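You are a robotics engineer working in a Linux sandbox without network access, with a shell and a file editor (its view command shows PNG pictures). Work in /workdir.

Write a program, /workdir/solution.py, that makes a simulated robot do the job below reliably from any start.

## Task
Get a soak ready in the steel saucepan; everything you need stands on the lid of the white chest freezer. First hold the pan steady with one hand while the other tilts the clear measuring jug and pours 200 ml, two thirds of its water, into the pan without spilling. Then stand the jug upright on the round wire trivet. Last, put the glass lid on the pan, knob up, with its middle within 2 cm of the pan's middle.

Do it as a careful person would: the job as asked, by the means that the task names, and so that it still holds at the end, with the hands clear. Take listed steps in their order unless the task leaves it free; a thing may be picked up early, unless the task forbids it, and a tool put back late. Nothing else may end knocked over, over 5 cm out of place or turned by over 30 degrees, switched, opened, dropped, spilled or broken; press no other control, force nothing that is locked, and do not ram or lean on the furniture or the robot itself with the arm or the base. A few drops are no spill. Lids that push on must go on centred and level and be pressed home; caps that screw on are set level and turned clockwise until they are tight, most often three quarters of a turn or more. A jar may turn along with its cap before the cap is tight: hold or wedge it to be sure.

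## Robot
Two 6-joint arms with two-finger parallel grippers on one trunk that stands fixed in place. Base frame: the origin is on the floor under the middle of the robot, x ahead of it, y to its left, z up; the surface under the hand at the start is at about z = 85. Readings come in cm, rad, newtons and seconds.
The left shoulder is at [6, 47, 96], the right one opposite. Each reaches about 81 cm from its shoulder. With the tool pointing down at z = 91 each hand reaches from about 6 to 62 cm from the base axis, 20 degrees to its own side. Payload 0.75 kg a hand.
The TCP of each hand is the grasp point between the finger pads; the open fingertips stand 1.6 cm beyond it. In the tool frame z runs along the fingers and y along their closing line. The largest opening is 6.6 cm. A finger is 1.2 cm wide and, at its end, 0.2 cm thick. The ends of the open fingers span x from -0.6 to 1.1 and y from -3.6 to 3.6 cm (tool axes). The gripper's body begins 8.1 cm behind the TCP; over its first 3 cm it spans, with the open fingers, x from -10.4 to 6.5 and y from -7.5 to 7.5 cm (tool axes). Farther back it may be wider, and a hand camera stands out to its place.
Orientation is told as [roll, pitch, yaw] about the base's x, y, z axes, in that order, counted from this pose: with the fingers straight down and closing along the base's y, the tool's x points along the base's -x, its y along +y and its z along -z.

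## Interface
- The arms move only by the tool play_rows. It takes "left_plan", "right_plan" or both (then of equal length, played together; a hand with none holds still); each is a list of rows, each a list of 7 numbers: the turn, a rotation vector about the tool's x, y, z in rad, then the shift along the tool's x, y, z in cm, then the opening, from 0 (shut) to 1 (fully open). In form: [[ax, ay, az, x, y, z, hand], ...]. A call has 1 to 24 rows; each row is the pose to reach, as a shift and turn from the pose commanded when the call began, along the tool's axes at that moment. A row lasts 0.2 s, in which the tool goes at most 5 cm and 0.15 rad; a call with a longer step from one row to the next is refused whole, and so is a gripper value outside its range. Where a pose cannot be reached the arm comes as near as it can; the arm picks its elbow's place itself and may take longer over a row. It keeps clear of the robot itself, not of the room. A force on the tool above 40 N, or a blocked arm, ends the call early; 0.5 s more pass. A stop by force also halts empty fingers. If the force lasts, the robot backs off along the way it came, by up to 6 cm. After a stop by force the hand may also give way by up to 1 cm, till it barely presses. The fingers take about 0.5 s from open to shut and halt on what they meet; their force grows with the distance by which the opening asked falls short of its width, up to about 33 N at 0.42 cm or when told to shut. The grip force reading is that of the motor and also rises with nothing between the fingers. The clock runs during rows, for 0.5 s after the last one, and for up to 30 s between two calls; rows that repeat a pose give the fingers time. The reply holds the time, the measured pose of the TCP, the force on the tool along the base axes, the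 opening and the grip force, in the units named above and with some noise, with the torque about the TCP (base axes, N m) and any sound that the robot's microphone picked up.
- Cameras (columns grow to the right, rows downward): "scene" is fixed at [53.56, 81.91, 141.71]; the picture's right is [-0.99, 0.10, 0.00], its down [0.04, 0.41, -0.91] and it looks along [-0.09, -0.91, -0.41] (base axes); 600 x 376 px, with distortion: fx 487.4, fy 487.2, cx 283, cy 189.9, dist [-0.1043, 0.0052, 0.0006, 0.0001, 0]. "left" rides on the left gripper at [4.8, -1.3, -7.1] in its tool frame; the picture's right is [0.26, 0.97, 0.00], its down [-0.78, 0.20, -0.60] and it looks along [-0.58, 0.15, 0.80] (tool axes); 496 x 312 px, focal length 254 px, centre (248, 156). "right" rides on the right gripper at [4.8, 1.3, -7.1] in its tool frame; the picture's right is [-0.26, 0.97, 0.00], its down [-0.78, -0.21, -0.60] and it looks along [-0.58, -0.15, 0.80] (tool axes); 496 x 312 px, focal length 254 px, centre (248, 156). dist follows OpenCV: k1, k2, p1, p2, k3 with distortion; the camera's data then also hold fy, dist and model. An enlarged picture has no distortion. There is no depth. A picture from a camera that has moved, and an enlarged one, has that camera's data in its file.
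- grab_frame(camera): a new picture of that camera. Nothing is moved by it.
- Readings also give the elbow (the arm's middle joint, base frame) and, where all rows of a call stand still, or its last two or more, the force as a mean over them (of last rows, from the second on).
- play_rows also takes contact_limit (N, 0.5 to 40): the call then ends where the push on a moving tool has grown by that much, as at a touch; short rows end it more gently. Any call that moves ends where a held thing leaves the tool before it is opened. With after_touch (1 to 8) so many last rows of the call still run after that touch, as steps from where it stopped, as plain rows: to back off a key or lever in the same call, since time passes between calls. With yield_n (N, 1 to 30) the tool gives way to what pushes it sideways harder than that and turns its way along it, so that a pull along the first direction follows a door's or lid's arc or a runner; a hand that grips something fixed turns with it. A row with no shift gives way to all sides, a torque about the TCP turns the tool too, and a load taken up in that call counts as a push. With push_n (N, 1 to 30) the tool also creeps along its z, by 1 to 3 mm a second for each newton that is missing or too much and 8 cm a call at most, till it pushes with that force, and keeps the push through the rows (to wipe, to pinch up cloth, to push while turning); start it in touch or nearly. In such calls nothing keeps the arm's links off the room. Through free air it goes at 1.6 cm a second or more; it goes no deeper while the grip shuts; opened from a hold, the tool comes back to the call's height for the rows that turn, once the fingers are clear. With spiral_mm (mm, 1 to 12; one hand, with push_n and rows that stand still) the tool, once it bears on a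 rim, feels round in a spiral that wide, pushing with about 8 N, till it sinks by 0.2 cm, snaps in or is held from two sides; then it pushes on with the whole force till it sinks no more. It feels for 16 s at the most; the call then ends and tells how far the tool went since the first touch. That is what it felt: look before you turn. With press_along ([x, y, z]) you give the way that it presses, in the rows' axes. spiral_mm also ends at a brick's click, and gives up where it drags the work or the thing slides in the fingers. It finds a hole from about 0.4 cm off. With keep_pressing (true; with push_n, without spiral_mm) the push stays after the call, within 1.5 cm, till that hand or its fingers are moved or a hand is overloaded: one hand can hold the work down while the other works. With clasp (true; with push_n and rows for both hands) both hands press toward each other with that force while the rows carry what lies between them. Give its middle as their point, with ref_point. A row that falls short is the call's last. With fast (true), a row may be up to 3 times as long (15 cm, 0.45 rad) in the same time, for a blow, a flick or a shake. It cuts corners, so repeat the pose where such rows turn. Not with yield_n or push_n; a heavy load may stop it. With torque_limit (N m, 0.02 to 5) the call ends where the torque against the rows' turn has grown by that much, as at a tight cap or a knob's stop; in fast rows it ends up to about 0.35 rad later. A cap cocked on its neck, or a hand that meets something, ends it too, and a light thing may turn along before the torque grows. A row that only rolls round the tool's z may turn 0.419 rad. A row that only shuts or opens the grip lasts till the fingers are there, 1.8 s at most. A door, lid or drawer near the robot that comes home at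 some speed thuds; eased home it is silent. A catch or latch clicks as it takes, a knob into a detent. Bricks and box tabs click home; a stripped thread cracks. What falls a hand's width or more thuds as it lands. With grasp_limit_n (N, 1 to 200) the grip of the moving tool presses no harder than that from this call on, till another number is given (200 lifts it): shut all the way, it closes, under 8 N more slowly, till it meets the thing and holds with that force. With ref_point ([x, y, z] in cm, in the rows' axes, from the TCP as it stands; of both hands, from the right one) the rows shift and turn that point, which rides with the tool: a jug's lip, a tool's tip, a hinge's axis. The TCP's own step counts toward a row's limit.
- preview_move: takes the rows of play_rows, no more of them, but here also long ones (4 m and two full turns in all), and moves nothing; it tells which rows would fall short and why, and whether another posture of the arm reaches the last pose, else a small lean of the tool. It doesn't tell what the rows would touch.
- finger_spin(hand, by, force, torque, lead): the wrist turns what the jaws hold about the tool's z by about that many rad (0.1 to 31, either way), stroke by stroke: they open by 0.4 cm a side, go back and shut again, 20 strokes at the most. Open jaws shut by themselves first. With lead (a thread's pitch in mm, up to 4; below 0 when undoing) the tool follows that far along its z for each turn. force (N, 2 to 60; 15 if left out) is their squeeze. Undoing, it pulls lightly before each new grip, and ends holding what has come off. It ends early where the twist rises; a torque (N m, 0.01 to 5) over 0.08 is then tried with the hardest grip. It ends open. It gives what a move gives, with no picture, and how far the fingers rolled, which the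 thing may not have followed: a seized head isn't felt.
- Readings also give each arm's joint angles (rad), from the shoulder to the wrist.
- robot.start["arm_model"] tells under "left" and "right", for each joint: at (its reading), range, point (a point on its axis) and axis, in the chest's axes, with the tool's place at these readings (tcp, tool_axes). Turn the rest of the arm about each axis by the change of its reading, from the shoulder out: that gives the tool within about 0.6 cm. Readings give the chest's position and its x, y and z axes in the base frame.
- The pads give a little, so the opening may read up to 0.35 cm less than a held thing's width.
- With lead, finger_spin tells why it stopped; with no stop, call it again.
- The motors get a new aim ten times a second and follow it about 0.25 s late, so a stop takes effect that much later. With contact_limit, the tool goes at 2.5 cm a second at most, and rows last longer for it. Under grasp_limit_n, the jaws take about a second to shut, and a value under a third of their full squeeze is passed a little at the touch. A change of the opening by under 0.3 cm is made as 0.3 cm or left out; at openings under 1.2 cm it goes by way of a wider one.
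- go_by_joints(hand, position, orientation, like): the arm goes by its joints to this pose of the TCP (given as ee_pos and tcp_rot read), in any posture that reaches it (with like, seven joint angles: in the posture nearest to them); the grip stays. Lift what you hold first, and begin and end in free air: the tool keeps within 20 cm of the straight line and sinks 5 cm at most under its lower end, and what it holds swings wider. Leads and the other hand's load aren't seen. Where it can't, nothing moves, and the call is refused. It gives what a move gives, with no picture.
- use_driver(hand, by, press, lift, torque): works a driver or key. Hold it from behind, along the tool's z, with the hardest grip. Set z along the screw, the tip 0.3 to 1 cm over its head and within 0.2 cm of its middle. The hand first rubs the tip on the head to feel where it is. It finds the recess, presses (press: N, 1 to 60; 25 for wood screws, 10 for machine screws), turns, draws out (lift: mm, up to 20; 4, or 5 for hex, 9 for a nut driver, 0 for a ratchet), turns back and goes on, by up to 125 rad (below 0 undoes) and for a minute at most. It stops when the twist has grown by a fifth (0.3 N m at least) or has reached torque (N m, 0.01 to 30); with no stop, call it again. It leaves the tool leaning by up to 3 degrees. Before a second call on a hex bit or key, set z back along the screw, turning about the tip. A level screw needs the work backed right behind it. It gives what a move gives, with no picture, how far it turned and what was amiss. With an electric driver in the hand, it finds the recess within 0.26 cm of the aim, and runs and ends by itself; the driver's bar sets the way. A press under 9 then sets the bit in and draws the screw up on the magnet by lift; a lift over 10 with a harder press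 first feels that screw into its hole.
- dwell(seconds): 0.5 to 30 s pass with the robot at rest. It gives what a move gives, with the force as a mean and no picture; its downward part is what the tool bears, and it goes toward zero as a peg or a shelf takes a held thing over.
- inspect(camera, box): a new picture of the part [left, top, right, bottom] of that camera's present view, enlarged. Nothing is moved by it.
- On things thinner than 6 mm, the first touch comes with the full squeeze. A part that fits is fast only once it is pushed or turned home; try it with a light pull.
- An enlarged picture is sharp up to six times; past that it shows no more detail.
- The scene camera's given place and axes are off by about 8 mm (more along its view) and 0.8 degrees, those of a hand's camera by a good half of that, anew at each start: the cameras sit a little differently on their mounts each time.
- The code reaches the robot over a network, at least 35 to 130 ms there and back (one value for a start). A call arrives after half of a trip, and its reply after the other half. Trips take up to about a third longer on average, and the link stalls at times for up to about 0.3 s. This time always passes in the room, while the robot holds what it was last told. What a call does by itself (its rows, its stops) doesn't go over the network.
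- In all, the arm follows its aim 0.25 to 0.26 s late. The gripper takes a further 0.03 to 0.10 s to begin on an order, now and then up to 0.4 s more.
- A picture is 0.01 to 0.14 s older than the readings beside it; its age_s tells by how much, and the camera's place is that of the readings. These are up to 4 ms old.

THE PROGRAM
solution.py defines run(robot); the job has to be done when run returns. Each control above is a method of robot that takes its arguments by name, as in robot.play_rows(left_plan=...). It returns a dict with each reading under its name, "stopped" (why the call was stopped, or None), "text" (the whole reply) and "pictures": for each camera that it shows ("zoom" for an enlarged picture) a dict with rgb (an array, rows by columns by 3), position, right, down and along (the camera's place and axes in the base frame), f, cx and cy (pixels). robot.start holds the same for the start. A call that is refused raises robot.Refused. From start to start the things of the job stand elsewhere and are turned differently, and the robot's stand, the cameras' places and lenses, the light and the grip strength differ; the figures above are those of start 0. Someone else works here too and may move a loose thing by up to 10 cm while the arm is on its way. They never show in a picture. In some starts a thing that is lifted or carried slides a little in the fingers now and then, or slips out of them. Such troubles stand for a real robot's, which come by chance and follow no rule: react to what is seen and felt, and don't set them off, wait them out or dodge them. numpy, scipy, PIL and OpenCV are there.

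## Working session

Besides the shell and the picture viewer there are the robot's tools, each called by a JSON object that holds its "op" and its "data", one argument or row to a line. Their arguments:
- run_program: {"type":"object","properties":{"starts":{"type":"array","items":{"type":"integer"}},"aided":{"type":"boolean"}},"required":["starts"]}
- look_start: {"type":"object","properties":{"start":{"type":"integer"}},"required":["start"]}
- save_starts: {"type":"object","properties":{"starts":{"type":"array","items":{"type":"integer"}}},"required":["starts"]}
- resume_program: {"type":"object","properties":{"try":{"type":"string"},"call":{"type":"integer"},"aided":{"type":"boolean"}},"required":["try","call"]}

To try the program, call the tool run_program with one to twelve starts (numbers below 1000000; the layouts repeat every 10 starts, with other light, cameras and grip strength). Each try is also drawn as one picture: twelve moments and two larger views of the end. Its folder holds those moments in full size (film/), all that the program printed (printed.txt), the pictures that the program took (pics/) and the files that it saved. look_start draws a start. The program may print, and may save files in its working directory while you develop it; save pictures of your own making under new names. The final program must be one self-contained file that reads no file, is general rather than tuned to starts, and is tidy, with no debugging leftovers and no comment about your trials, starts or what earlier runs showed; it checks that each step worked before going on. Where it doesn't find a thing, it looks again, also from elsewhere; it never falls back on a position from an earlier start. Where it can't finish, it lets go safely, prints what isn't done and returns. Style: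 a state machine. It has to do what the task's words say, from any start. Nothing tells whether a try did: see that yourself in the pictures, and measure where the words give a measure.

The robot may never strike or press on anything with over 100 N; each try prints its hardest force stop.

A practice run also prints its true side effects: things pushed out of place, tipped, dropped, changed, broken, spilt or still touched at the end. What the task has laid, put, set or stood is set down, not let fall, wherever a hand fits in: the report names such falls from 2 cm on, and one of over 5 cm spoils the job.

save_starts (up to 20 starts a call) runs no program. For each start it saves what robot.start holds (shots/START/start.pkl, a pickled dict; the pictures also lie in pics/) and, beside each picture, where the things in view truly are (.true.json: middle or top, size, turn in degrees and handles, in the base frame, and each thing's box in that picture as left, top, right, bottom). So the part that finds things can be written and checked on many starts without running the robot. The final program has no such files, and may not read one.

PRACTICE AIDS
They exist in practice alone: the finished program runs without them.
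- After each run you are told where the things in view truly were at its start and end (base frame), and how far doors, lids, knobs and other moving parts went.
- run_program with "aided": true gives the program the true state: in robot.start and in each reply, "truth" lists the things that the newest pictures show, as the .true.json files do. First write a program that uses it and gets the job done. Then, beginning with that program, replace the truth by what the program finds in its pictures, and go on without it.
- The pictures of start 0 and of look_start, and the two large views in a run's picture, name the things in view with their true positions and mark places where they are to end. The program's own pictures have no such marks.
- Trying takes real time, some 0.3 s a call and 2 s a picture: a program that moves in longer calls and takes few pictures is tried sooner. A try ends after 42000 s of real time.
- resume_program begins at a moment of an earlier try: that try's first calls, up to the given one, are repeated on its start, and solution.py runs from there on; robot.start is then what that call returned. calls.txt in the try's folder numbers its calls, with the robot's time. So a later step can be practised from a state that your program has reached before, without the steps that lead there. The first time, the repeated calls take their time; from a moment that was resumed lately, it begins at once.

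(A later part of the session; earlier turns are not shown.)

```bash
cd /workdir; cat src/10_head* src/40_arm*
```

```text
"""Pour 200 ml from the measuring jug into the saucepan, stand the jug on the trivet, put the lid on.

Lengths are in cm, volumes in ml and angles in rad unless they are named degrees. Things are
found by fitting their outlines to pictures: the scene camera tells roughly where they are and
how the held jug leans, and a hand's own camera guides it the rest of the way.
"""

import itertools
import math
from collections import Counter, namedtuple
from enum import Enum, auto
from functools import partial
from statistics import median_low

import cv2
import numpy as np
from scipy.spatial.transform import Rotation

DEG = math.pi / 180
UP, LEVEL = np.array([0.0, 0.0, 1.0]), np.array([1.0, 1.0, 0.0])
TABLE = 85.0


# ---------------------------------------------------------------- geometry

Pose = namedtuple("Pose", "p R")


def turn(vector):
    return Rotation.from_rotvec(vector).as_matrix()


def turn_of(R):
    return Rotation.from_matrix(R).as_rotvec()


def rot_y(angle):
    return turn([0, angle, 0])


def rot_z(angle):
    return turn([0, 0, angle])


def toward(heading):
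    return np.array([math.cos(heading), math.sin(heading), 0.0])


def heading_of(vector):
    return math.atan2(vector[1], vector[0])


def wrap(angle):
    return (angle + math.pi) % (2 * math.pi) - math.pi


def unit(v):
    return v / (np.linalg.norm(v, axis=-1, keepdims=True) + 1e-12)


def apart(a, b):
    """Horizontal distance."""
    return math.hypot(a[0] - b[0], a[1] - b[1])


def compose(a, b):
    return Pose(a.p + a.R @ b.p, a.R @ b.R)


def relative(a, b):
    """Pose b in the frame of pose a."""
    return Pose(a.R.T @ (b.p - a.p), a.R.T @ b.R)


def shifted(pose, by):
    return Pose(pose.p + by, pose.R)


def backed(tool, by):
    return shifted(tool, -by * tool.R[:, 2])


def standing(place, heading=0.0, z=TABLE):
    return Pose(np.array([place[0], place[1], z]), rot_z(heading))


def levelling(R):
    """The smallest turn that sets the z axis of R upright."""
    axis = np.cross(R[:, 2], UP)
    return turn(unit(axis) * math.atan2(np.linalg.norm(axis), R[2, 2]))


def tilt_of(R):
    return math.acos(np.clip(R[2, 2], -1, 1))


# ---------------------------------------------------------------- the arms

FULL_OPENING = 6.6
CLEAR = TABLE + 25                      # hands travel above this height
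PARK = {side: Pose(np.array([22.0, y, 116.0]), FINGERS_DOWN) for side, y in (("left", 22.0), ("right", -22.0))}


class Setback(Exception):
    """A step did not go as planned."""


class NoWay(Setback):
    """The arm cannot go there; nothing has moved."""


class NotSeen(Setback):
    """A thing shows in none of the pictures, from wherever they are taken."""


class Arm:
    """An arm and its camera. `pose` is where it reads to be, `aim` where it was last sent."""

    def __init__(self, robot, side):
        self.robot, self.side = robot, side
        self.read(robot.start)
        self.aim, self.opening, self.load, self.load_in_hand = self.pose, 1.0, None, None
        view = View(robot.grab_frame(camera=side)["pictures"][side])
        fit = fit_near(view, lambda eye: fingers(self.gap), self.pose, spread_of(0.4, 0.4, 0.2, 0.2), 1500)
        self.lens_error = relative(self.pose, fit).p if fit.score > 0.45 else np.zeros(3)

    def read(self, reply):
        position, angles, self.force, joints = (np.array(reply[f"{self.side}_{name}"], float)
                                                for name in ("ee_pos", "tcp_rot", "ft_force", "joint angles"))
        self.pose = Pose(position, Rotation.from_euler("xyz", angles).as_matrix() @ FINGERS_DOWN)
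        self.gap = float(reply[f"{self.side}_finger_gap"])
        self.joints = np.delete(joints, 2)
        self.reply = reply

    def spine(self):
        """Points along the arm, from its foot to its fingers."""
        shoulder = SHOULDER[self.side]
        knots = [shoulder - 12 * UP, shoulder, self.reply[f"{self.side}_elbow"], wrist_of(self.pose), self.pose.p]
        return np.concatenate([np.linspace(a, b, 6) for a, b in zip(knots, knots[1:])])

    def view(self):
        view = View(self.robot.grab_frame(camera=self.side)["pictures"][self.side])
        view.eye -= self.pose.R @ self.lens_error
        for body in finger_bodies(self.gap):
            view.hide(self.pose.p + body @ self.pose.R.T, 4)
        return view

    def levelled(self, fit):
        """Where a standing thing is, given that its seeming lean is the error of the hand's own."""
        level = levelling(fit.R)
        return Pose(self.pose.p + level @ (fit.p - self.pose.p), level @ fit.R)

    def call(self, control, aim, **arguments):
        try:
            self.read(control(**arguments))
        except self.robot.Refused as refusal:
            raise NoWay(f"the {self.side} arm refused a move: {refusal}") from refusal
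        self.aim = self.pose if self.reply["stopped"] else aim
        if self.reply["stopped"]:
            raise Setback(f"the {self.side} arm was stopped: {self.reply['stopped']}")

    def play(self, aims, **options):
        for i in range(0, len(aims), 24):
            steps = [relative(self.aim, aim) for aim in aims[i:i + 24]]
            rows = [[*turn_of(step.R).tolist(), *step.p.tolist(), self.opening] for step in steps]
            self.call(self.robot.play_rows, aims[i:i + 24][-1], **{f"{self.side}_plan": rows}, **options)

    def glide(self, aims, speed=2.5):
        """Send the hand through some aims on straight lines, by `speed` cm a row."""
        rows, last = [], self.aim
        for aim in aims:
            swing = turn_of(last.R.T @ aim.R)
            count = math.ceil(max(np.linalg.norm(aim.p - last.p) / speed,
                                  np.linalg.norm(swing) / min(0.14, 0.06 * speed), 1))
            rows += [Pose(last.p + t * (aim.p - last.p), last.R @ turn(t * swing))
                     for t in np.arange(1, count + 1) / count]
            last = aim
        self.play(rows)

    def aim_for(self, pose):
        """The aim that makes up for the soft joints' present sag."""
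        return Pose(self.aim.p + pose.p - self.pose.p, pose.R @ self.pose.R.T @ self.aim.R)

    def sweep(self, poses, speed=2.5):
        self.glide([self.aim_for(pose) for pose in poses], speed)

    def reach(self, pose, speed=2.0, passes=3, within=0.2):
        """Go to a pose and correct until the readings agree with it."""
        for _ in range(passes):
            self.sweep([pose], speed)
            miss = relative(pose, self.pose)
            off = np.linalg.norm(miss.p)
            if off > 6.0 or (off < within and np.linalg.norm(turn_of(miss.R)) < within * 6 * DEG):
                break
        if off > 3.0:
            raise Setback(f"the {self.side} hand stays {off:.0f} cm from where it should be")

    def above(self, pose, height=CLEAR):
        return drawn_in(self.side, shifted(pose, max(height - pose.p[2], 0.0) * UP))

    def travel(self, pose):
        """Take the empty hand to a pose by way of the free air above the things."""
        if self.pose.p[2] < CLEAR - 3:
            self.glide([self.above(self.aim)], 3.5)
        over = self.above(pose)
        options = postures(self.side, over)
        if not options or stretch(self.side, pose) > FULL_REACH + 1.0:
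            raise NoWay(f"the {self.side} arm cannot reach that far")
        joints = min(options, key=lambda q: np.abs(q - self.joints).sum())
        self.call(self.robot.go_by_joints, over, hand=self.side, position=over.p.tolist(),
                  orientation=Rotation.from_matrix(over.R @ FINGERS_DOWN).as_euler("xyz").tolist(),
                  like=np.insert(joints, 2, 0.0).tolist())
        if np.linalg.norm(pose.p - over.p) > 0.3:
            self.glide([pose], 3.0)

    @property
    def parked(self):
        return np.linalg.norm(self.pose.p - PARK[self.side].p) < 2.0

    def park(self):
        if not self.parked:
            self.travel(PARK[self.side])

    def open(self, opening):
        self.load = None
        if abs(opening * FULL_OPENING - self.gap) > 0.3 or opening != self.opening:
            self.opening = opening
            self.play([self.aim] * 4, grasp_limit_n=200)

    def grip(self, thing, gaps, shift=np.zeros(3), force=200):
        """Shut the fingers, and make sure by their gap that they hold the thing."""
        self.opening = 0.0
        self.play([shifted(self.aim, min(1.0, i / 3) * shift) for i in range(1, 8)], grasp_limit_n=force)
        if not gaps[0] < self.gap < gaps[1]:
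            raise Setback(f"the {self.side} hand has missed the {thing.name}")
        self.load, self.load_in_hand = thing, relative(self.pose, thing.place)

    def load_pose(self):
        return compose(self.pose, self.load_in_hand)

    def check_grip(self, reply):
        """Raise if the readings show that the fingers have lost their load."""
        self.read(reply)
        if self.load and self.gap < 0.2:
            thing, self.load = self.load, None
            thing.place = self.load_pose()
            raise Setback(f"the {self.side} hand has lost the {thing.name}")

    def set_down(self, drop):
        """Lower the load by about `drop` cm, and on in steps until it sinks no more."""
        start = self.pose.p
        self.glide([shifted(self.aim, -max(drop - 1.0, 0.0) * UP)], 0.8)
        heights = [self.pose.p[2]]
        for _ in range(14):
            drift = (self.pose.p - start) * LEVEL
            self.glide([shifted(self.aim, -0.6 * UP - 0.5 * drift)], 0.35)
            heights.append(self.pose.p[2])
            steps = 2 if start[2] - heights[-1] > 1.0 else 5        # joint friction delays the start
            if len(heights) > steps and heights[-1 - steps] - heights[-1] < 0.13 * steps:
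                self.glide([shifted(self.aim, 0.45 * steps * UP)])
                return
        raise Setback(f"nothing bears the {self.load.name}")

    def withdraw(self, opening):
        """Open the fingers and back away. They sink as they leave the jug, so as not to catch under its handle."""
        self.open(opening)
        if self.pose.p[2] < CLEAR - 3:
            steepness = -self.aim.R[2, 2]
            away = backed(self.aim, 5.0 if steepness > 0.9 else 7.0)
            if steepness < 0.35 and self.side == "right":
                away = shifted(backed(self.aim, 9.0), -(9.0 * steepness + 0.8) * UP)
            self.glide([away], 1.2)
            self.glide([self.above(away)], 3.5)
```

```bash
cd /workdir; sed -n 1,330p src/60_job*
```

```text
# ---------------------------------------------------------------- grasps, in each thing's own frame

JUG_HOLD = Pose(np.array([-JUG_BAR, -0.8, 10.0]), pointing(-90 * DEG, 10 * DEG))
JUG_SIDESTEP = np.array([-0.5, 0.0, 0.0])       # leaves the inner finger room beside the jug's wall
JUG_LOOK = Pose(np.array([-3.0, 0.0, 7.0]) - pointing(-90 * DEG, 35 * DEG) @ (28 * SIGHT + LENS["right"]),
                pointing(-90 * DEG, 35 * DEG))
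NUDGE_SPOT = np.array([-8.7, 2.5, 12.9])        # beside the top of the handle, for an anticlockwise turn
NUDGING_PART = np.array([0.35, 0.0, -0.6])      # of the shut fingers, in the tool's frame
SWIVEL, LONGEST_STROKE = np.array([2.0, 0.0, 0.0]), 70 * DEG
PAN_HOLD = Pose(np.array([21.5, 0.0, 8.4]), pointing(math.pi, 60 * DEG))
HANDLE_IN_REACH = 108, 253                      # degrees: the pan's handle points to the robot's side
KNOB_GRIP, LID_HOVER, LID_ASKEW = KNOB_HEIGHT + 0.15, 4.0, 9 * DEG
GRIPPER_BALLS = np.array([[0, y, -8, 2.3] for y in range(-6, 7, 3)] + [[5.4, -1.4, -8.1, 1.5]]
                         + [[0, 0, -back, 3.0] for back in range(11, 24, 3)])      # middle and radius
TAKING_HEADING, PLACING_HEADING = 38 * DEG, 48 * DEG       # of the spout, from the right arm's bearing


def gripper_room(tool, pan_place):
    """The room between the left gripper's body and the pan."""
    x, y, z = (tool.p + GRIPPER_BALLS[:, :3] @ tool.R.T - pan_place.p).T
    beside, over = np.maximum(np.hypot(x, y) - PAN_RIM, 0), np.maximum(z - PAN_HEIGHT, 0)
    return np.min(np.hypot(beside, over) - GRIPPER_BALLS[:, 3])


def plan_knob_hold(place, pan_place, joints):
    """The grasp of the lid's knob that is best within reach and clear of the pan, and its margin in cm."""
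    plans, heading = [], bearing("left", place.p) - heading_of(place.R[:, 0])
    for dip, aside in itertools.product(range(20, 76, 5), range(-45, 46, 5)):
        hold = Pose(KNOB_GRIP * UP, pointing(heading + aside * DEG, dip * DEG))
        path = [compose(place, backed(hold, by)) for by in (12, 9, 6, 3, 0)]
        easy = ease("left", path[::2], joints)
        if easy > 0.1:
            strain = max(stretch("left", path[-1]) - LIFTING_REACH, 0.0)
            margin = (min(2.5, *(gripper_room(tool, pan_place) for tool in path))
                      - 4 * max(0.45 - easy, 0.0) - 0.2 * strain ** 2)
            flaws = 0.1 * strain + 0.006 * abs(aside) + 0.003 * abs(dip - 45) + 0.06 * max(25 - dip, 0)
            plans.append((margin - flaws, hold, margin))
    if not plans:
        raise Setback("the lid is out of reach")
    return max(plans, key=lambda plan: plan[0])[1:]


def swung_to(place, R, joints):
    """The left hand at a place, turned about the upright so that its wrist stays bent."""
    straight = bearing("left", place) - heading_of(R[:, 2])
    options = [Pose(place, rot_z(straight - degrees * DEG) @ R) for degrees in (0, 15, 30, 45)]
    return max(options, key=lambda option: min(0.8, ease("left", [option, shifted(option, -6 * UP)], joints)))


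def hook_room(jug_pose, pan_place):
    """The room between the jug's handle and the pan."""
    x, y, _ = relative(pan_place, compose(jug_pose, JUG_HOLD)).p
    return min(math.hypot(x, y) - PAN_RIM, math.hypot(x - np.clip(x, 0, 25), y) - 1.3) - 1.3


def swivelled(place, angle):
    """Where the standing jug gets to when its handle is pushed round."""
    return compose(place, Pose(SWIVEL - rot_z(angle) @ SWIVEL, rot_z(angle)))


def way_round(place, swing, pan_place):
    """The turn itself, or the long way round if that keeps the jug's handle better clear of the pan."""
    def rating(way):
        return min(2.0, *(hook_room(swivelled(place, t * way), pan_place)
                          for t in np.linspace(0, 1, 13)[1:])) - 0.3 * abs(way)

    return max(swing, swing - math.copysign(2 * math.pi, swing), key=rating)


def plan_nudge(place, angle, arms):
    """The arm that best pushes the jug's handle round by an angle, and its path in the jug's frame."""
    contact = NUDGE_SPOT * [1, math.copysign(1, angle), 1]
    spots = [contact * [1, 1.6, 1]] + [SWIVEL + rot_z(t * angle) @ (contact - SWIVEL) for t in np.linspace(0, 1, 4)[1:]]
    plans = []
    for arm, lean in itertools.product(arms, range(0, 31, 5)):
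        R = place.R.T @ pointing(bearing(arm.side, place.p), (90 - lean) * DEG)
        path = [Pose(spot - R @ NUDGING_PART, R) for spot in spots]
        over_rim = max(0.0, *(unit(spot * LEVEL) @ R[:, 2] for spot in spots))
        easy = ease(arm.side, [compose(place, tool) for tool in [backed(path[0], 7)] + path], arm.joints)
        if easy > 0.1:
            plans.append((over_rim + 0.2 * lean * DEG + 5 * max(0.4 - easy, 0.0), arm, path))
    if not plans:
        raise Setback("neither arm can turn the jug where it stands")
    return min(plans, key=lambda plan: plan[0])[1:]


def plan_pour(pan_place, joints):
    """How easy the pour is for the right arm, and the heading of the spout that makes it easiest."""
    def rating(heading):
        return ease("right", [compose(pouring(pan_place, heading, degrees), JUG_HOLD)
                              for degrees in range(0, 81, 10)], joints)

    return max((rating(heading), heading) for heading in bearing("right", pan_place.p) + np.arange(40, 73, 4) * DEG)


def least_pull(pan_place, rating, enough):
    """The shortest pull of the pan along its handle, if any, after which its place rates well enough."""
    lengths = np.arange(0.0, max(pan_place.p[0] - TABLE_CORNERS[0][0] - PAN_RIM, 1.0), 2.0)
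    return max(lengths[:, None] * pan_place.R[:, 0], key=lambda pull: min(enough, rating(shifted(pan_place, pull))))


class Carry:
    """How the jug sits in the right hand, and by how much that hand's readings are off."""

    def __init__(self, tool, place):
        self.R, self.bias, self.tilted = tool.R.T @ place.R, np.zeros(3), []

    def jug_at(self, tool):
        R = tool.R @ self.R
        return Pose(tool.p + self.bias - R @ JUG_HOLD.p, R)

    def tool_for(self, pose):
        return Pose(pose.p + pose.R @ JUG_HOLD.p - self.bias, pose.R @ self.R.T)

    def correct(self, tool, fit):
        """Take over a fit. The pour leaves little room for error, so tilted fits count by their median."""
        self.R, self.bias = tool.R.T @ fit.R, fit.p + fit.R @ JUG_HOLD.p - tool.p
        if tilt_of(fit.R) > 25 * DEG:
            self.tilted.append((self.R, self.bias))
            self.R = self.R @ turn(np.median([turn_of(self.R.T @ R) for R, _ in self.tilted], 0))
            self.bias = np.median([bias for _, bias in self.tilted], 0)


# ---------------------------------------------------------------- the job

class State(Enum):
    SURVEY = auto()
    TURN_JUG = auto()
    HOLD_PAN = auto()
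    TAKE_JUG = auto()
    POUR = auto()
    MEASURE = auto()
    PLACE_JUG = auto()
    CHECK_JUG = auto()
    TAKE_LID = auto()
    MAKE_ROOM = auto()
    PLACE_LID = auto()
    RETURN_PAN = auto()
    CHECK_LID = auto()
    FINISH = auto()
    GIVE_UP = auto()
    END = auto()


MOST_VISITS, MOST_VAIN_SEARCHES = 10, 3
AFTER_SETBACK = {State.POUR: State.MEASURE, State.TAKE_JUG: State.TURN_JUG, State.GIVE_UP: State.END,
                 State.FINISH: State.END}


class Job:
    """Each state is the method of its name, which returns the next state or raises Setback."""

    def __init__(self, robot):
        self.robot = robot
        self.left, self.right = Arm(robot, "left"), Arm(robot, "right")
        self.pan = Thing("pan", round_pan, pan, (7, 0, 6), size=16, distance=38, dip=65, sure=(0.5, 0.52),
                         bulk=drum(PAN_RIM, 0, PAN_HEIGHT), turned=HANDLE_IN_REACH)
        self.lid = Thing("lid", lid, lid, (0, 0, 2.5), size=8, distance=34, dip=70, sure=(0.4, 0.5),
                         bulk=drum(LID_RIM, 0, 1.5))
        self.jug = Thing("jug", round_jug, jug, (0, 0, 7.5), size=11, distance=27, dip=90, sure=(0.38, 0.38))
        self.trivet = Thing("trivet", round_trivet, trivet, (0, 0, 1), size=9, distance=38, dip=70, sure=(0.43, 0.5))
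        self.scene = Scene(robot, (self.left, self.right), (self.pan, self.lid))
        self.fill = self.volume = STATED_FILL
        self.carry = self.pour_heading = self.last_pour = self.pan_seen = None
        self.pan_pull, self.tilt_error, self.pours = np.zeros(3), -WRIST_GIVE, 0
        self.visits, self.setbacks, self.vain_searches, self.state = Counter(), Counter(), 0, State.SURVEY
        self.undone = ["pouring the water", "standing the jug on the trivet", "putting the lid on"]

    def run(self):
        while self.state is not State.END:
            self.visits[self.state] += 1
            if self.visits[self.state] > MOST_VISITS or self.vain_searches >= MOST_VAIN_SEARCHES:
                self.state = State.GIVE_UP
            try:
                self.state = getattr(self, self.state.name.lower())()
            except Setback as setback:
                print(f"{self.state.name}: {setback}")
                self.setbacks[self.state] += 1
                self.vain_searches += isinstance(setback, NotSeen)
                self.recover()
                self.state = AFTER_SETBACK.get(self.state, self.state)
        print("Not done: " + ", ".join(self.undone) + "." if self.undone else "Done.")

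    def recover(self):
        """Right the jug if it is held, and take empty hands out of the way."""
        for arm in (self.right, self.left):
            for step in (partial(self.check_grips, arm), partial(self.make_safe, arm)):
                try:
                    step()
                except Setback as setback:
                    print(f"Recovering: {setback}")

    def make_safe(self, arm):
        if arm.load is self.jug:
            self.straighten_jug()
        elif arm.load is None and not arm.parked:
            arm.withdraw(0.0 if arm.gap < 0.2 else 1.0 if arm is self.left else max(arm.opening, 0.6))
            arm.park()

    def check_grips(self, *arms):
        reply = self.robot.dwell(seconds=0.5)
        for arm in arms:
            arm.check_grip(reply)

    @property
    def poured(self):
        return "pouring the water" not in self.undone

    # ------------------------------------------------------------ looking

    def locate(self, thing, arm):
        """Find a thing with a hand's camera, which stays on it. Gives its fit in that arm's readings."""
        thing.place = thing.place and self.resting(thing, thing.place)
        self.scene.find(thing)
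        fit = thing.place and self.look(thing, arm, thing.place.p, thing.middle_at(thing.place))
        if fit:
            return fit
        other = self.left if arm is self.right else self.right
        if not other.load:
            other.park()
        for spot in sorted(SEARCH_SPOTS, key=partial(apart, (thing.place or arm.pose).p)):
            fit = self.look(thing, arm, spot, spot + 5 * UP)
            if fit:
                return fit
        raise NotSeen(f"the {thing.name} is nowhere to be seen")

    def look(self, thing, arm, spot, middle):
        """Look for a thing near one spot. Gives its fit, or None."""
        tool = viewpoint(arm.side, middle, thing.distance, thing.dip)
        if not tool:
            return None
        try:
            arm.travel(tool)
        except NoWay:
            return None
        arm.open(1.0)
        fit = search(arm.view(), thing, spot)
        if fit:
            thing.clarity = fit.score
            self.note(thing, arm, fit)
        return fit

    def resting(self, thing, pose):
        """The pose of a thing that stands upright on what is under it."""
        under, radius, height = {self.jug: (self.trivet, TRIVET_RIM, TRIVET_HEIGHT),
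                                 self.lid: (self.pan, PAN_RIM, LID_SEAT)}.get(thing, (thing, 0.0, 0.0))
        raised = under.place and apart(pose.p, under.place.p) < radius
        return standing(pose.p, heading_of(pose.R[:, 0]), TABLE + height if raised else TABLE)

    def note(self, thing, arm, fit):
        """Keep a hand's fit as the thing's place. Only the lid on the pan may truly lean."""
        may_lean = thing is self.lid and on_pan(fit)
        thing.place = Pose(fit.p, fit.R) if may_lean else self.resting(thing, arm.levelled(fit))

    def close_in(self, arm, thing, stations, hold, shut=False):
        """Bring the hand to a hold, looking again from each station on the way."""
        seen = thing.place
        arm.travel(compose(seen, stations[0]))
        for station in stations:
            arm.reach(compose(seen, station), passes=2, within=0.4)
            fit = track(arm.view(), thing, seen, max(0.22, 0.5 * thing.clarity))
            if not fit and self.setbacks[self.state] < 2:
                raise Setback(f"the {thing.name} does not show where it was")
            seen = fit or seen
        if shut:
            arm.open(0.0)
        if self.scene.shows_moved(thing):
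            raise Setback(f"the {thing.name} has been moved")
        if np.linalg.norm(compose(seen, stations[-1]).p - arm.pose.p) > 0.7:
            arm.reach(compose(seen, stations[-1]), 1.0, passes=2, within=0.3)
        arm.reach(compose(seen, hold), 1.0)
        self.note(thing, arm, seen)
        self.scene.compare(thing)

    def sight_jug(self):
        """Correct the held jug's pose by the scene camera. Gives the view and the fit, or None."""
        self.right.check_grip(self.right.reply)
        guess = shifted(self.carry.jug_at(self.right.pose), self.scene.error)
        view = self.scene.zoom(self.jug, self.jug.middle_at(guess), 10.5)
        fit = fit_near(view, partial(jug, level=None), guess, spread_of(1.3, 1.3, 3, 3))
        if fit.seen < 0.22 or fit.score < (0.27 if fit.seen > 0.35 else 0.5):
            return None
        self.carry.correct(self.right.pose, Pose(fit.p - self.scene.error, self.scene.level @ fit.R))
        return view, fit

    def standing_water(self):
        """The water in the jug that the scene camera has found, or None if its level does not show."""
        fit = self.scene.sighted.get("jug")
        if not fit:
            return None
        level, clarity = water_level(self.scene.zoom(self.jug, self.jug.middle_at(fit), 10.5), fit)
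        return volume_at(level) if clarity > 0.4 else None

    def held_water(self, pose):
        """The water in the held jug once it is carried to a pose, or None if its level cannot be read there."""
        if ease("right", [compose(pose, JUG_HOLD)], self.right.joints) < 0.5:
            return None
        self.carry_jug(pose)
        self.check_grips(self.right)
        sighting = self.sight_jug()
        level, clarity = water_level(*sighting) if sighting else (0, 0)
        return volume_at(level) if clarity > 0.35 else None

    def gauge(self):
        """The water left in the jug, read against one background after another until two figures agree."""
        figures = [self.volume] if self.last_pour else []
        for pose in (self.over_trivet(4.0), self.over_trivet(8.0, 35 * DEG), self.over_trivet(5.5, 25 * DEG),
                     shifted(self.jug.place, 7 * UP), shifted(self.jug.place, 4 * UP)):
            water = self.held_water(pose)
            if water is not None:
                if any(abs(water - figure) < SAME_MEASURE for figure in figures):
                    return water
                figures.append(water)
        print("No two readings of the water agree.")
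        return median_low(figures or [self.volume])

    def set_volume(self, volume):
        self.volume = volume
        self.jug.body, self.jug.shape = (partial(shape, level=level_of(volume)) for shape in (round_jug, jug))

    # ------------------------------------------------------------ handling the pan

    def grip_pan(self):
        if self.left.load is not self.pan:
            if not self.right.load:
                self.right.park()
            self.locate(self.pan, self.left)
            self.close_in(self.left, self.pan, [backed(PAN_HOLD, by) for by in (13, 5.5)], PAN_HOLD)
            self.left.grip(self.pan, (1.2, 3.2), force=15)
```

```bash
cd /workdir; sed -n 330,630p src/60_job*
```

```text
    def slide_pan(self, by):
        if by.any():
            self.left.reach(shifted(self.left.pose, by), 1.0)
            self.pan.place, self.pan_pull = shifted(self.pan.place, by), self.pan_pull + by
            self.scene.sighted["pan"] = shifted(self.pan.place, self.scene.error)

    def pull_for_lid(self):
        return least_pull(self.pan.place, lambda place: plan_knob_hold(self.lid.place, place, self.left.joints)[1], 2.3)

    def let_go_of_pan(self, put_back=True):
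        if self.left.load is self.pan:
            if put_back:
                self.slide_pan(-self.pan_pull)
            self.left.withdraw(1.0)
            self.left.park()

    # ------------------------------------------------------------ carrying the jug

    def carry_jug(self, goal):
        """Carry the upright jug to a pose, keeping it away from the pan."""
        now, middle = self.carry.jug_at(self.right.pose), self.pan.place.p
        start = heading_of(now.R[:, 0])
        swing, poses = wrap(heading_of(goal.R[:, 0]) - start), []
        for t in np.linspace(0, 1, 2 + int(apart(now.p, goal.p) / 5))[1:-1]:
            p = now.p + t * (goal.p - now.p)
            p = p + max(0.0, 19 - apart(p, middle)) * toward(heading_of(p - middle))
            poses.append(Pose(p, rot_z(start + t * swing)))
        self.right.sweep([self.carry.tool_for(pose) for pose in poses + [goal]], 2.0)

    def tilted_tool(self, degrees):
        return self.carry.tool_for(pouring(self.pan.place, self.pour_heading, degrees))

    def jug_tilt(self):
        return tilt_of(self.carry.jug_at(self.right.pose).R) / DEG

    def straighten_jug(self):
        if self.pour_heading is not None and self.jug_tilt() > 15:
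            self.right.sweep([self.tilted_tool(degrees) for degrees in np.linspace(self.jug_tilt(), 0, 6)[1:]])

    def over_trivet(self, height, heading=PLACING_HEADING):
        place = self.trivet.place.p
        return standing(place, bearing("right", place) + heading, TABLE + TRIVET_HEIGHT + height)

    # ------------------------------------------------------------ the states

    def survey(self):
        self.left.park()
        for thing, arm in ((self.pan, self.left), (self.lid, self.left), (self.jug, self.right),
                           (self.trivet, self.right)):
            if not self.scene.find(thing):
                self.locate(thing, arm)
                arm.park()
        if self.scene.sighted["pan"]:
            self.scene.level = levelling(self.scene.sighted["pan"].R)
        water = self.standing_water()
        if water and water > ASKED:
            self.fill = water
        self.set_volume(self.fill)
        return State.TURN_JUG

    def turn_jug(self):
        """Look at the jug, and swivel it a stroke with shut fingers if the right hand cannot get at its handle."""
        self.locate(self.jug, self.right)
        place = self.jug.place
        swing = wrap(bearing("right", place.p) + TAKING_HEADING - heading_of(place.R[:, 0]))
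        if abs(swing) < 20 * DEG:
            return State.TAKE_JUG if self.poured or self.left.load else State.HOLD_PAN
        self.let_go_of_pan()
        swing = way_round(place, swing, self.pan.place)
        stroke = swing / math.ceil(abs(swing) / LONGEST_STROKE)
        arm, path = plan_nudge(place, stroke, (self.right, self.left))
        if arm is self.left:
            self.right.park()
            self.locate(self.jug, arm)
            if apart(self.jug.place.p, place.p) > 3.0:
                raise Setback("the jug has been moved")
        self.close_in(arm, self.jug, [backed(path[0], 7)], path[0], shut=True)
        start, place = arm.pose, self.jug.place
        for tool in path[1:]:
            arm.reach(shifted(start, place.R @ (tool.p - path[0].p)), 0.7, passes=1)
        self.jug.place = swivelled(place, stroke)
        arm.glide([shifted(arm.aim, 1.5 * unit(place.R @ (path[-2].p - path[-1].p)))], 0.8)
        arm.withdraw(0.0)
        if arm is self.left:
            arm.park()
        return State.TURN_JUG

    def hold_pan(self):
        self.grip_pan()
        self.slide_pan(least_pull(self.pan.place, lambda place: plan_pour(place, self.right.joints)[0], 0.5))
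        return State.POUR if self.right.load else State.TAKE_JUG

    def take_jug(self):
        arm, hold = self.right, shifted(JUG_HOLD, JUG_SIDESTEP)
        arm.open(0.65)
        self.close_in(arm, self.jug, [JUG_LOOK, backed(hold, 10), backed(hold, 5)], hold)
        arm.grip(self.jug, (0.2, 1.7), -self.jug.place.R @ JUG_SIDESTEP, force=15)
        self.carry = Carry(arm.pose, self.jug.place)
        arm.reach(self.carry.tool_for(shifted(self.jug.place, 4 * UP)), 0.8, passes=2, within=0.5)
        self.sight_jug()
        return State.PLACE_JUG if self.poured else State.MEASURE if self.pours else State.POUR

    def pour(self):
        arm = self.right
        if not arm.load:
            return State.TURN_JUG
        if not self.left.load:
            return State.HOLD_PAN
        self.pour_heading = plan_pour(self.pan.place, arm.joints)[1]
        ready = ready_tilt(self.volume)
        self.carry_jug(pouring(self.pan.place, self.pour_heading, 0))
        self.sight_jug()
        arm.sweep([self.tilted_tool(degrees) for degrees in np.linspace(0, 0.6 * ready, 4)], 2.0)
        for share in (0.7, 0.8, 0.9, 1.0):
            arm.sweep([self.tilted_tool(share * ready)], 1.0)
            self.sight_jug()
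        self.left.check_grip(arm.reply)

        wanted = self.fill - (ASKED + self.fill * 2 / 3) / 2
        top = top_tilt(self.volume, wanted, ready) + self.tilt_error
        tilts = pour_tilts(ready, top)
        ramp = int(np.argmax(tilts)) + 1
        before, self.last_pour, self.pours = self.volume, None, self.pours + 1
        sag = Pose(arm.aim.p - arm.pose.p, arm.aim.R @ arm.pose.R.T)

        def aims(some):
            return [Pose(tool.p + sag.p, sag.R @ tool.R) for tool in map(self.tilted_tool, some)]

        arm.play(aims(tilts[:ramp]))
        shortfall = np.clip(top - self.jug_tilt(), -3, 3)
        arm.play(aims(tilts[ramp + 3:] + shortfall * (tilts[ramp + 3:] - ready) / (top - ready)))
        self.last_pour = before, ready, top
        self.set_volume(wanted)
        self.straighten_jug()
        return State.MEASURE

    def measure(self):
        """Read the water that is left, and pour again if too little has gone."""
        if not self.right.load:
            return State.TURN_JUG
        if not self.pours:
            return State.POUR
        self.set_volume(self.gauge())
        print(f"Poured {self.fill - self.volume:.0f} ml.")
        if self.fill - self.volume < ASKED - SHORT_MEASURE and self.pours < 3:
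            if self.last_pour:
                before, ready, top = self.last_pour
                self.tilt_error = float(np.clip(top - top_tilt(before, self.volume, ready), -3, 6))
            return State.POUR
        self.undone.remove("pouring the water")
        return State.PLACE_JUG

    def place_jug(self):
        arm = self.right
        if not arm.load:
            return State.TURN_JUG
        for _ in range(3):
            self.scene.find(self.trivet)
            self.carry_jug(self.over_trivet(3.0))
            self.sight_jug()
            arm.reach(self.carry.tool_for(self.over_trivet(3.0)), 1.0, passes=2, within=0.4)
            if not self.scene.shows_moved(self.trivet):
                break
        arm.set_down(3.0)
        self.jug.place = self.over_trivet(0.0)
        arm.withdraw(0.5)
        return State.CHECK_JUG

    def check_jug(self):
        if not self.scene.find(self.trivet) and not self.setbacks[self.state]:
            self.locate(self.trivet, self.right)
        self.locate(self.jug, self.right)
        self.right.park()
        if apart(self.jug.place.p, self.trivet.place.p) > 5.5:
            print("The jug is not wholly on the trivet.")
            return State.TURN_JUG
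        self.undone.remove("standing the jug on the trivet")
        return State.TAKE_LID

    def take_lid(self):
        arm = self.left
        self.let_go_of_pan()
        self.scene.shows_moved(self.pan)
        self.locate(self.lid, arm)
        hold, margin = plan_knob_hold(self.lid.place, self.pan.place, arm.joints)
        if margin < 1.0 and not (on_pan(self.lid.place) or self.visits[State.MAKE_ROOM]) and self.pull_for_lid().any():
            return State.MAKE_ROOM
        self.close_in(arm, self.lid, [backed(hold, by) for by in (13, 6)], hold)
        arm.grip(self.lid, (2.5, 4.7))
        return State.PLACE_LID

    def make_room(self):
        """Draw the pan back for a while, as it is in the way of the hand that takes the lid."""
        self.grip_pan()
        self.slide_pan(self.pull_for_lid())
        self.let_go_of_pan(put_back=False)
        return State.TAKE_LID

    def sight_lid(self):
        """The held lid's pose from its seat on the pan, as the right hand sees both, or None."""
        self.left.check_grip(self.left.reply)
        view, seen = self.right.view(), self.pan_seen
        if polish(view, pan, seen, seen, spread_of(0.3, 0.3, 0.5, 1)).score < 0.55 * seen.score:
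            moved = search(view, self.pan, self.pan.place.p)
            if moved and apart(moved.p, seen.p) > 2:
                self.note(self.pan, self.right, moved)
                raise Setback("the pan has been moved")
        held, level = self.left.load_pose(), levelling(seen.R)
        guess = Pose(seen.p + level.T @ (held.p - self.pan.place.p), level.T @ held.R)
        fit = fit_near(view, lid_band, guess, spread_of(1.5, 1.2, 5, 0.1), 15000)
        return Pose(level @ (fit.p - seen.p) - LID_SEAT * UP, level @ fit.R) if fit.score > 0.4 else None

    def hover_lid(self):
        """Bring the lid over the pan's middle, level and a little above its seat."""
        arm = self.left
        over = self.pan.place.p + (LID_SEAT + KNOB_GRIP + LID_HOVER + 2.0) * UP
        arm.reach(arm.above(arm.pose, over[2]), 1.2, passes=2, within=0.8)
        over = swung_to(over, levelling(arm.load_pose().R) @ arm.pose.R, arm.joints)
        arm.reach(over, passes=2, within=0.5)
        goal = shifted(over, -2.0 * UP)
        for _ in range(4):
            seen = self.sight_lid()
            if seen:
                askew = tilt_of(seen.R) > LID_ASKEW
                if seen.p[2] < LID_HOVER + 1.0 and apart(seen.p, UP) < 0.35 and not askew:
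                    return
                level = levelling(seen.R) if askew else np.eye(3)
                offset = seen.p + KNOB_GRIP * (seen.R - level @ seen.R)[:, 2]
                goal = Pose(arm.pose.p - offset + LID_HOVER * UP, level @ goal.R)
                arm.load_in_hand = relative(arm.pose, Pose(arm.pose.p - KNOB_GRIP * seen.R[:, 2], seen.R))
            arm.reach(goal, 1.0)

    def place_lid(self):
        arm = self.left
        if not arm.load:
            return State.TAKE_LID
        self.pan_seen = self.locate(self.pan, self.right)
        self.hover_lid()
        arm.set_down(LID_HOVER - 0.5)
        self.lid.place = shifted(self.pan.place, LID_SEAT * UP)
        arm.withdraw(1.0)
        arm.park()
        return State.CHECK_LID

    def check_lid(self):
        if self.right.parked:
            self.pan_seen = Pose(self.locate(self.pan, self.right).p, self.pan_seen.R)
            self.lid.place = shifted(self.pan.place, LID_SEAT * UP)
        view = self.right.view()
        seen = fit_near(view, pan, self.pan_seen, spread_of(0.7, 0.4, 0.7, 2), 3000)
        seat = shifted(seen, LID_SEAT * seen.R[:, 2])
        fit = fit_near(view, lid, seat, spread_of(1.5, 0.8, 5, 0.1), 15000)
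        if fit.score < 0.3 or self.lid.mistaken(view, fit):
            print("The lid does not show on the pan.")
            return State.TAKE_LID
        on_seat = relative(seat, fit)
        offset, lean = apart(on_seat.p, UP), tilt_of(on_seat.R)
        print(f"The lid is {offset:.1f} cm from the pan's middle and leans by {lean / DEG:.0f} degrees.")
        if offset > 1.2 or abs(on_seat.p[2]) > 1.5 or lean > LID_ASKEW:
            return State.TAKE_LID
        if self.pan_pull.any():
            return State.RETURN_PAN
        self.undone.remove("putting the lid on")
        return State.FINISH

    def return_pan(self):
        self.grip_pan()
        self.let_go_of_pan()
        return State.CHECK_LID

    def finish(self):
        self.right.park()
        water = self.scene.find(self.jug) and self.standing_water()
        if water:
            print(f"The jug on the trivet holds {water:.0f} of its {self.fill:.0f} ml.")
        return State.END

    def give_up(self):
        """Set down whatever is held, let go and clear the hands."""
        if self.right.load:
            self.straighten_jug()
            self.carry_jug(self.over_trivet(3.0))
            self.right.set_down(3.0)
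        self.right.withdraw(0.5)
        if self.left.load is self.lid:
            self.left.reach(self.left.above(self.left.pose, TABLE + 19), 1.2, passes=1)
            self.left.reach(Pose(self.lid.place.p + (KNOB_GRIP + 3.0) * UP, self.left.pose.R), 1.2)
            self.left.set_down(3.0)
        self.let_go_of_pan()
        self.left.withdraw(1.0)
        return State.END


def run(robot):
    Job(robot).run()
```

```bash
cd /workdir; cat src/25_kin* src/35_pour* src/50_look*
```

```text
# ---------------------------------------------------------------- the arms' geometry

SHOULDER = {"left": np.array([6.0, 47.0, 96.0]), "right": np.array([6.0, -47.0, 96.0])}
JOINT_SIGN = {"left": np.array([-1, 1, 1, -1, 1, -1]), "right": np.ones(6)}
JOINT_RANGE = np.array([[-3.05, 3.05], [-1.81, 1.22], [0.04, 3.1], [-3.05, 3.05], [-1.83, 2.19], [-3.05, 3.05]])
ELBOW, FOREARM, HAND = np.array([5.95, 0.0, 30.0]), 30.0, 19.97
EASY_REACH, FULL_REACH = 56.5, 59.8
LIFTING_REACH = 55.5                    # with a straighter arm, the joints' friction reads as a hard push
FINGERS_DOWN = np.diag([-1.0, 1.0, -1.0])
LENS = {"left": np.array([4.8, -1.3, -7.1]), "right": np.array([4.8, 1.3, -7.1])}
SIGHT = np.array([-math.sin(24 * DEG), 0.0, math.cos(24 * DEG)])


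def pointing(heading, dip):
    """Tool axes with the fingers along a heading, dipping below the level, the camera underneath."""
    return rot_z(heading) @ rot_y(math.pi / 2 + dip)


def bearing(side, place):
    return heading_of(place - SHOULDER[side])


def wrist_of(tool):
    return tool.p - HAND * tool.R[:, 2]


def stretch(side, tool):
    return np.linalg.norm(wrist_of(tool) - SHOULDER[side])


def postures(side, tool):
    """The sets of joint angles that reach a pose."""
    wrist, upper = wrist_of(tool) - SHOULDER[side], np.linalg.norm(ELBOW)
    cosine = (wrist @ wrist - upper ** 2 - FOREARM ** 2) / (2 * upper * FOREARM)
    if abs(cosine) > 1:
        return []
    waist, bend, crank = heading_of(wrist), math.acos(cosine), math.atan2(ELBOW[0], ELBOW[2])
    shoulder = (math.atan2(math.hypot(wrist[0], wrist[1]), wrist[2]) - crank
                - math.atan2(FOREARM * math.sin(bend), upper + FOREARM * cosine))
    M = (rot_z(waist) @ rot_y(shoulder + bend + crank)).T @ tool.R
    found = [JOINT_SIGN[side] * [waist, shoulder, bend + crank, math.atan2(s * M[1, 2], s * M[0, 2]),
                                 s * math.acos(np.clip(M[2, 2], -1, 1)), math.atan2(s * M[2, 1], -s * M[2, 0])]
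             for s in (1, -1)]
    return [q for q in found if leeway(q) > 0]


def leeway(joints):
    """How far the joints stay from their stops, in rad."""
    return min(np.min(joints - JOINT_RANGE[:, 0]), np.min(JOINT_RANGE[:, 1] - joints))


def follow(side, path, joints):
    """The joint angles along a path of poses, or None where the arm cannot follow it smoothly."""
    found = []
    for tool in path:
        options = postures(side, tool)
        if not options:
            return None
        joints = min(options, key=lambda q: np.abs(q - joints).sum())
        if found and np.abs(joints - found[-1]).max() > 1.2:
            return None
        found.append(joints)
    return np.array(found)


def ease(side, path, joints):
    """How well the arm can follow a path: below 0 it cannot, at 1 it has all the room it needs."""
    found = follow(side, path, joints)
    if found is None:
        return -1.0
    reach = (FULL_REACH - max(stretch(side, tool) for tool in path)) / 5
    return min(1.0, reach, min(map(leeway, found)) / 0.4, np.abs(found[:, 4]).min() / 0.6)


def drawn_in(side, tool):
    """The pose, moved towards the shoulder as far as is needed to reach it easily."""
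    wrist = wrist_of(tool) - SHOULDER[side]
    excess = math.hypot(wrist[0], wrist[1]) - math.sqrt(max(EASY_REACH ** 2 - wrist[2] ** 2, 0.0))
    return shifted(tool, -max(excess, 0.0) * toward(heading_of(wrist)))


def viewpoint(side, place, distance, steepest):
    """A pose above the things from which the hand's camera sees a place clear of the fingers, or None."""
    for dip in np.arange(steepest, 44 * DEG, -5 * DEG):
        R = pointing(bearing(side, place), dip)
        p = place - R @ (distance * SIGHT + LENS[side])
        tool = Pose(p + max(0.0, TABLE + 18 - p[2]) * UP, R)
        if stretch(side, tool) < EASY_REACH and postures(side, tool):
            return tool
    return None


# ---------------------------------------------------------------- pouring

ASKED, STATED_FILL = 200.0, 300.0
SHORT_MEASURE, SAME_MEASURE = 15.0, 12.0
CREST, OUTFLOW = 12.7, 105.0            # where the spout begins, and ml/s for a head of 1 cm over it
WRIST_GIVE = 0.4                        # degrees by which the soft wrist tips the jug beyond its readings
POUR_PATH = np.array([                  # degrees of tilt; the lip's distance from the pan's middle; its height
    [0, 14.0, 20.0], [25, 10.0, 18.0], [50, 3.5, 14.8], [58, 3.5, 13.2], [70, 3.5, 12.0], [85, 3.5, 11.4]])


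def pouring(pan_place, heading, degrees):
    """The jug's pose on its way to and from the pour."""
    short, height = (np.interp(degrees, POUR_PATH[:, 0], POUR_PATH[:, i]) for i in (1, 2))
    R = rot_z(heading) @ rot_y(degrees * DEG)
    return Pose(pan_place.p + height * UP - short * toward(heading) - R @ LIP, R)


def retained(degrees, heads):
    """What the tilted jug holds when the water stands by these heights over the spout's crest."""
    z = np.arange(JUG_FLOOR + 0.05, JUG_HEIGHT, 0.1)
    radius, sine, cosine = water_radius(z), math.sin(degrees * DEG), math.cos(degrees * DEG)
    surface = CREST * cosine - water_radius(CREST) * sine + np.asarray(heads, float)[..., None]
    shore = np.clip((z * cosine - surface) / (sine * radius), -1, 1)
    return 0.1 * np.sum(radius ** 2 * (np.arccos(shore) - shore * np.sqrt(1 - shore ** 2)), -1)


def ready_tilt(volume):
    """A tilt in degrees that is well short of pouring."""
    return next((degrees for degrees in range(50, 10, -2) if retained(degrees + 8, 0) > volume), 10)


def pour_tilts(ready, top):
    """The tilt for each row: down to the top tilt, a pause, and briskly back to cut the stream."""
    rows = math.ceil((top - ready) / 6.5)
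    return np.r_[np.linspace(ready, top, rows + 1)[1:], [top] * 6, np.linspace(top, ready, rows + 1)[1:]]


def left_after(volume, ready, top):
    heads = np.linspace(0, 4, 21)
    for degrees in np.repeat(pour_tilts(ready, top), 2):
        head = np.interp(volume, retained(degrees, heads), heads)
        volume -= 0.1 * OUTFLOW * head ** 2 / (1 + 0.1 * head)
    return volume


def top_tilt(volume, wanted, ready):
    """The tilt in degrees that leaves the wanted volume in the jug."""
    tops = np.arange(86.0, ready + 5, -2)
    return float(np.interp(wanted, [left_after(volume, ready, top) for top in tops], tops))


# ---------------------------------------------------------------- finding the things

TABLE_CORNERS = (28.0, -36.0), (80.0, 42.0)
SEARCH_SPOTS = [np.array([x, y, TABLE]) for x in (42.0, 64.0) for y in (-20.0, 2.0, 24.0)]
SCENE_SPREAD = spread_of(2.0, 1.2, 0.7, 0.1)


def on_pan(pose):
    return pose.p[2] > TABLE + LID_SEAT / 2


class Thing:
    """A thing's outlines, how it is best looked at, and where it is known to stand."""

    def __init__(self, name, body, shape, middle, size, distance, dip, sure, bulk=None, turned=(0, 360)):
        self.name, self.body, self.shape = name, body, shape
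        self.middle, self.size = np.array(middle, float), size
        self.distance, self.dip = distance, dip * DEG
        self.sure_in_scene, self.sure_in_hand = sure
        self.bulk, self.headings = bulk, np.arange(*turned, 4) * DEG
        self.place, self.clarity = None, 0.0

    def middle_at(self, pose):
        return pose.p + pose.R @ self.middle

    def whole_fit(self, view, body, guess, spread):
        """The fit of all of the thing, given that of its round body."""
        if self.shape is self.body:
            return body
        return fit_turned(view, self.shape, body, guess, spread, self.headings)[0]

    def mistaken(self, view, fit):
        """Whether a fit of the lid is only the pan's rim, which has no knob."""
        return (self.shape is lid and on_pan(fit)
                and Outline(view, knob(eye_of(view, fit))).scores(fit.p[None], fit.R[None], 1.0)[0] < 0.4)


class Scene:
    """The fixed camera. It places things by `error` apart from the hands, and `level` sets its axes upright."""

    def __init__(self, robot, arms, blockers):
        self.robot, self.arms, self.blockers = robot, arms, blockers
        self.whole = View(robot.grab_frame(camera="scene")["pictures"]["scene"])
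        self.error, self.level, self.errors, self.sighted = np.zeros(3), np.eye(3), {}, {}

    def zoom(self, thing, place, half):
        """An enlarged picture of `half` cm above and below a place, less what hides the thing there."""
        size = np.array(self.whole.size)
        reach = np.minimum(half * self.whole.scale(place) * np.array([1.6, 1.0]), size / 2)
        centre = np.clip(self.whole.project(place), reach, size - reach)
        box = np.round(np.r_[centre - reach, centre + reach]).astype(int).tolist()
        view = View(self.robot.inspect(camera="scene", box=box)["pictures"]["zoom"])
        spines = np.concatenate([arm.spine() for arm in self.arms])
        view.hide_arms(spines[(spines - place) @ view.axes[2] < (np.inf if thing.name == "jug" else half)])
        for other in self.blockers:
            pose = self.sighted.get(other.name) or other.place
            if pose and other is not thing and (thing.name == "trivet" or (pose.p - place) @ view.axes[2] < -5):
                view.hide(pose.p + other.bulk, 3)
        return view

    def confirm(self, thing, pose, height):
        """The thing's fit if it stands within a few cm of a pose, else None."""
        guess = standing(pose.p, heading_of(pose.R[:, 0]), height)
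        view = self.zoom(thing, guess.p + thing.middle[2] * UP, thing.size)
        fit = thing.whole_fit(view, fit_near(view, thing.body, guess, SCENE_SPREAD, 4000), guess, SCENE_SPREAD)
        return fit if fit.score > thing.sure_in_scene and fit.seen > 0.35 and not thing.mistaken(view, fit) else None

    def find(self, thing):
        """Look where the thing was, then all over the table; tell whether its place is now known."""
        fit = thing.place and self.confirm(thing, shifted(thing.place, self.error), thing.place.p[2])
        height = thing.place.p[2] if fit else TABLE
        if not fit:
            view = self.zoom(thing, np.array([52.0, 0.0, TABLE + 3]), 24)
            candidates = find_round(view, thing.body, *TABLE_CORNERS, [TABLE], spread_of(3, 1, 0.7, 0.1))
            fit = next(filter(None, (self.confirm(thing, pose, TABLE) for pose in candidates[:3])), None)
        self.sighted[thing.name] = fit
        if fit:
            thing.place = standing(fit.p - self.error, heading_of(fit.R[:, 0]), height)
        return fit is not None

    def shows_moved(self, thing):
        """Whether the thing plainly stands somewhere else than when this camera last saw it."""
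        before, place = self.sighted.get(thing.name), thing.place
        if not before:
            return False
        if self.find(thing) and apart(self.sighted[thing.name].p, before.p) > 3.0:
            return True
        self.sighted[thing.name], thing.place = before, place
        return False

    def compare(self, thing):
        """Learn this camera's error from a thing whose place a hand has just found."""
        fit = self.sighted.get(thing.name)
        if fit and apart(fit.p, thing.place.p) < 4.5:
            self.errors[thing.name] = fit.p - thing.place.p
            self.error = np.mean(list(self.errors.values()), 0)


def search(view, thing, spot):
    """The best fit of a thing in a hand's view of a spot, or None."""
    spread = spread_of(3, 1.5, 3, 0.1)
    body = find_round(view, thing.body, spot[:2] - 14, spot[:2] + 14, [spot[2] - 1, spot[2] + 1.5], spread)[0]
    found = thing.whole_fit(view, body, standing(body.p, 0, spot[2]), spread)
    if found.score < thing.sure_in_hand or found.seen < 0.45 or thing.mistaken(view, found):
        found = None
    if thing.place and apart(thing.place.p, spot) < 1:
        spread, tries = (spread_of(2.0, 1.3, 8, 4), 30000) if on_pan(thing.place) else (spread_of(2.0, 1.3, 3, 4), 9000)
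        expected = fit_near(view, thing.shape, thing.place, spread, tries)
        if expected.score > 0.28 and not thing.mistaken(view, expected):
            return found if found and merit(found) > merit(expected) + 0.04 else expected
    return found


def track(view, thing, expected, least):
    """The thing's fit close to where it is expected, or None if it does not show clearly there."""
    near = fit_near(view, thing.shape, expected, spread_of(1.2, 1.0, 2.2, 2.5), 6000)
    far = fit_near(view, thing.shape, expected, spread_of(5.0, 0.7, 1.2, 2.0))
    if far.score > least and merit(far) > merit(near) + 0.04 and apart(far.p, near.p) > 2.5:
        raise Setback(f"the {thing.name} is no longer where it was")
    return near if near.score > least and near.seen > 0.1 else None
```

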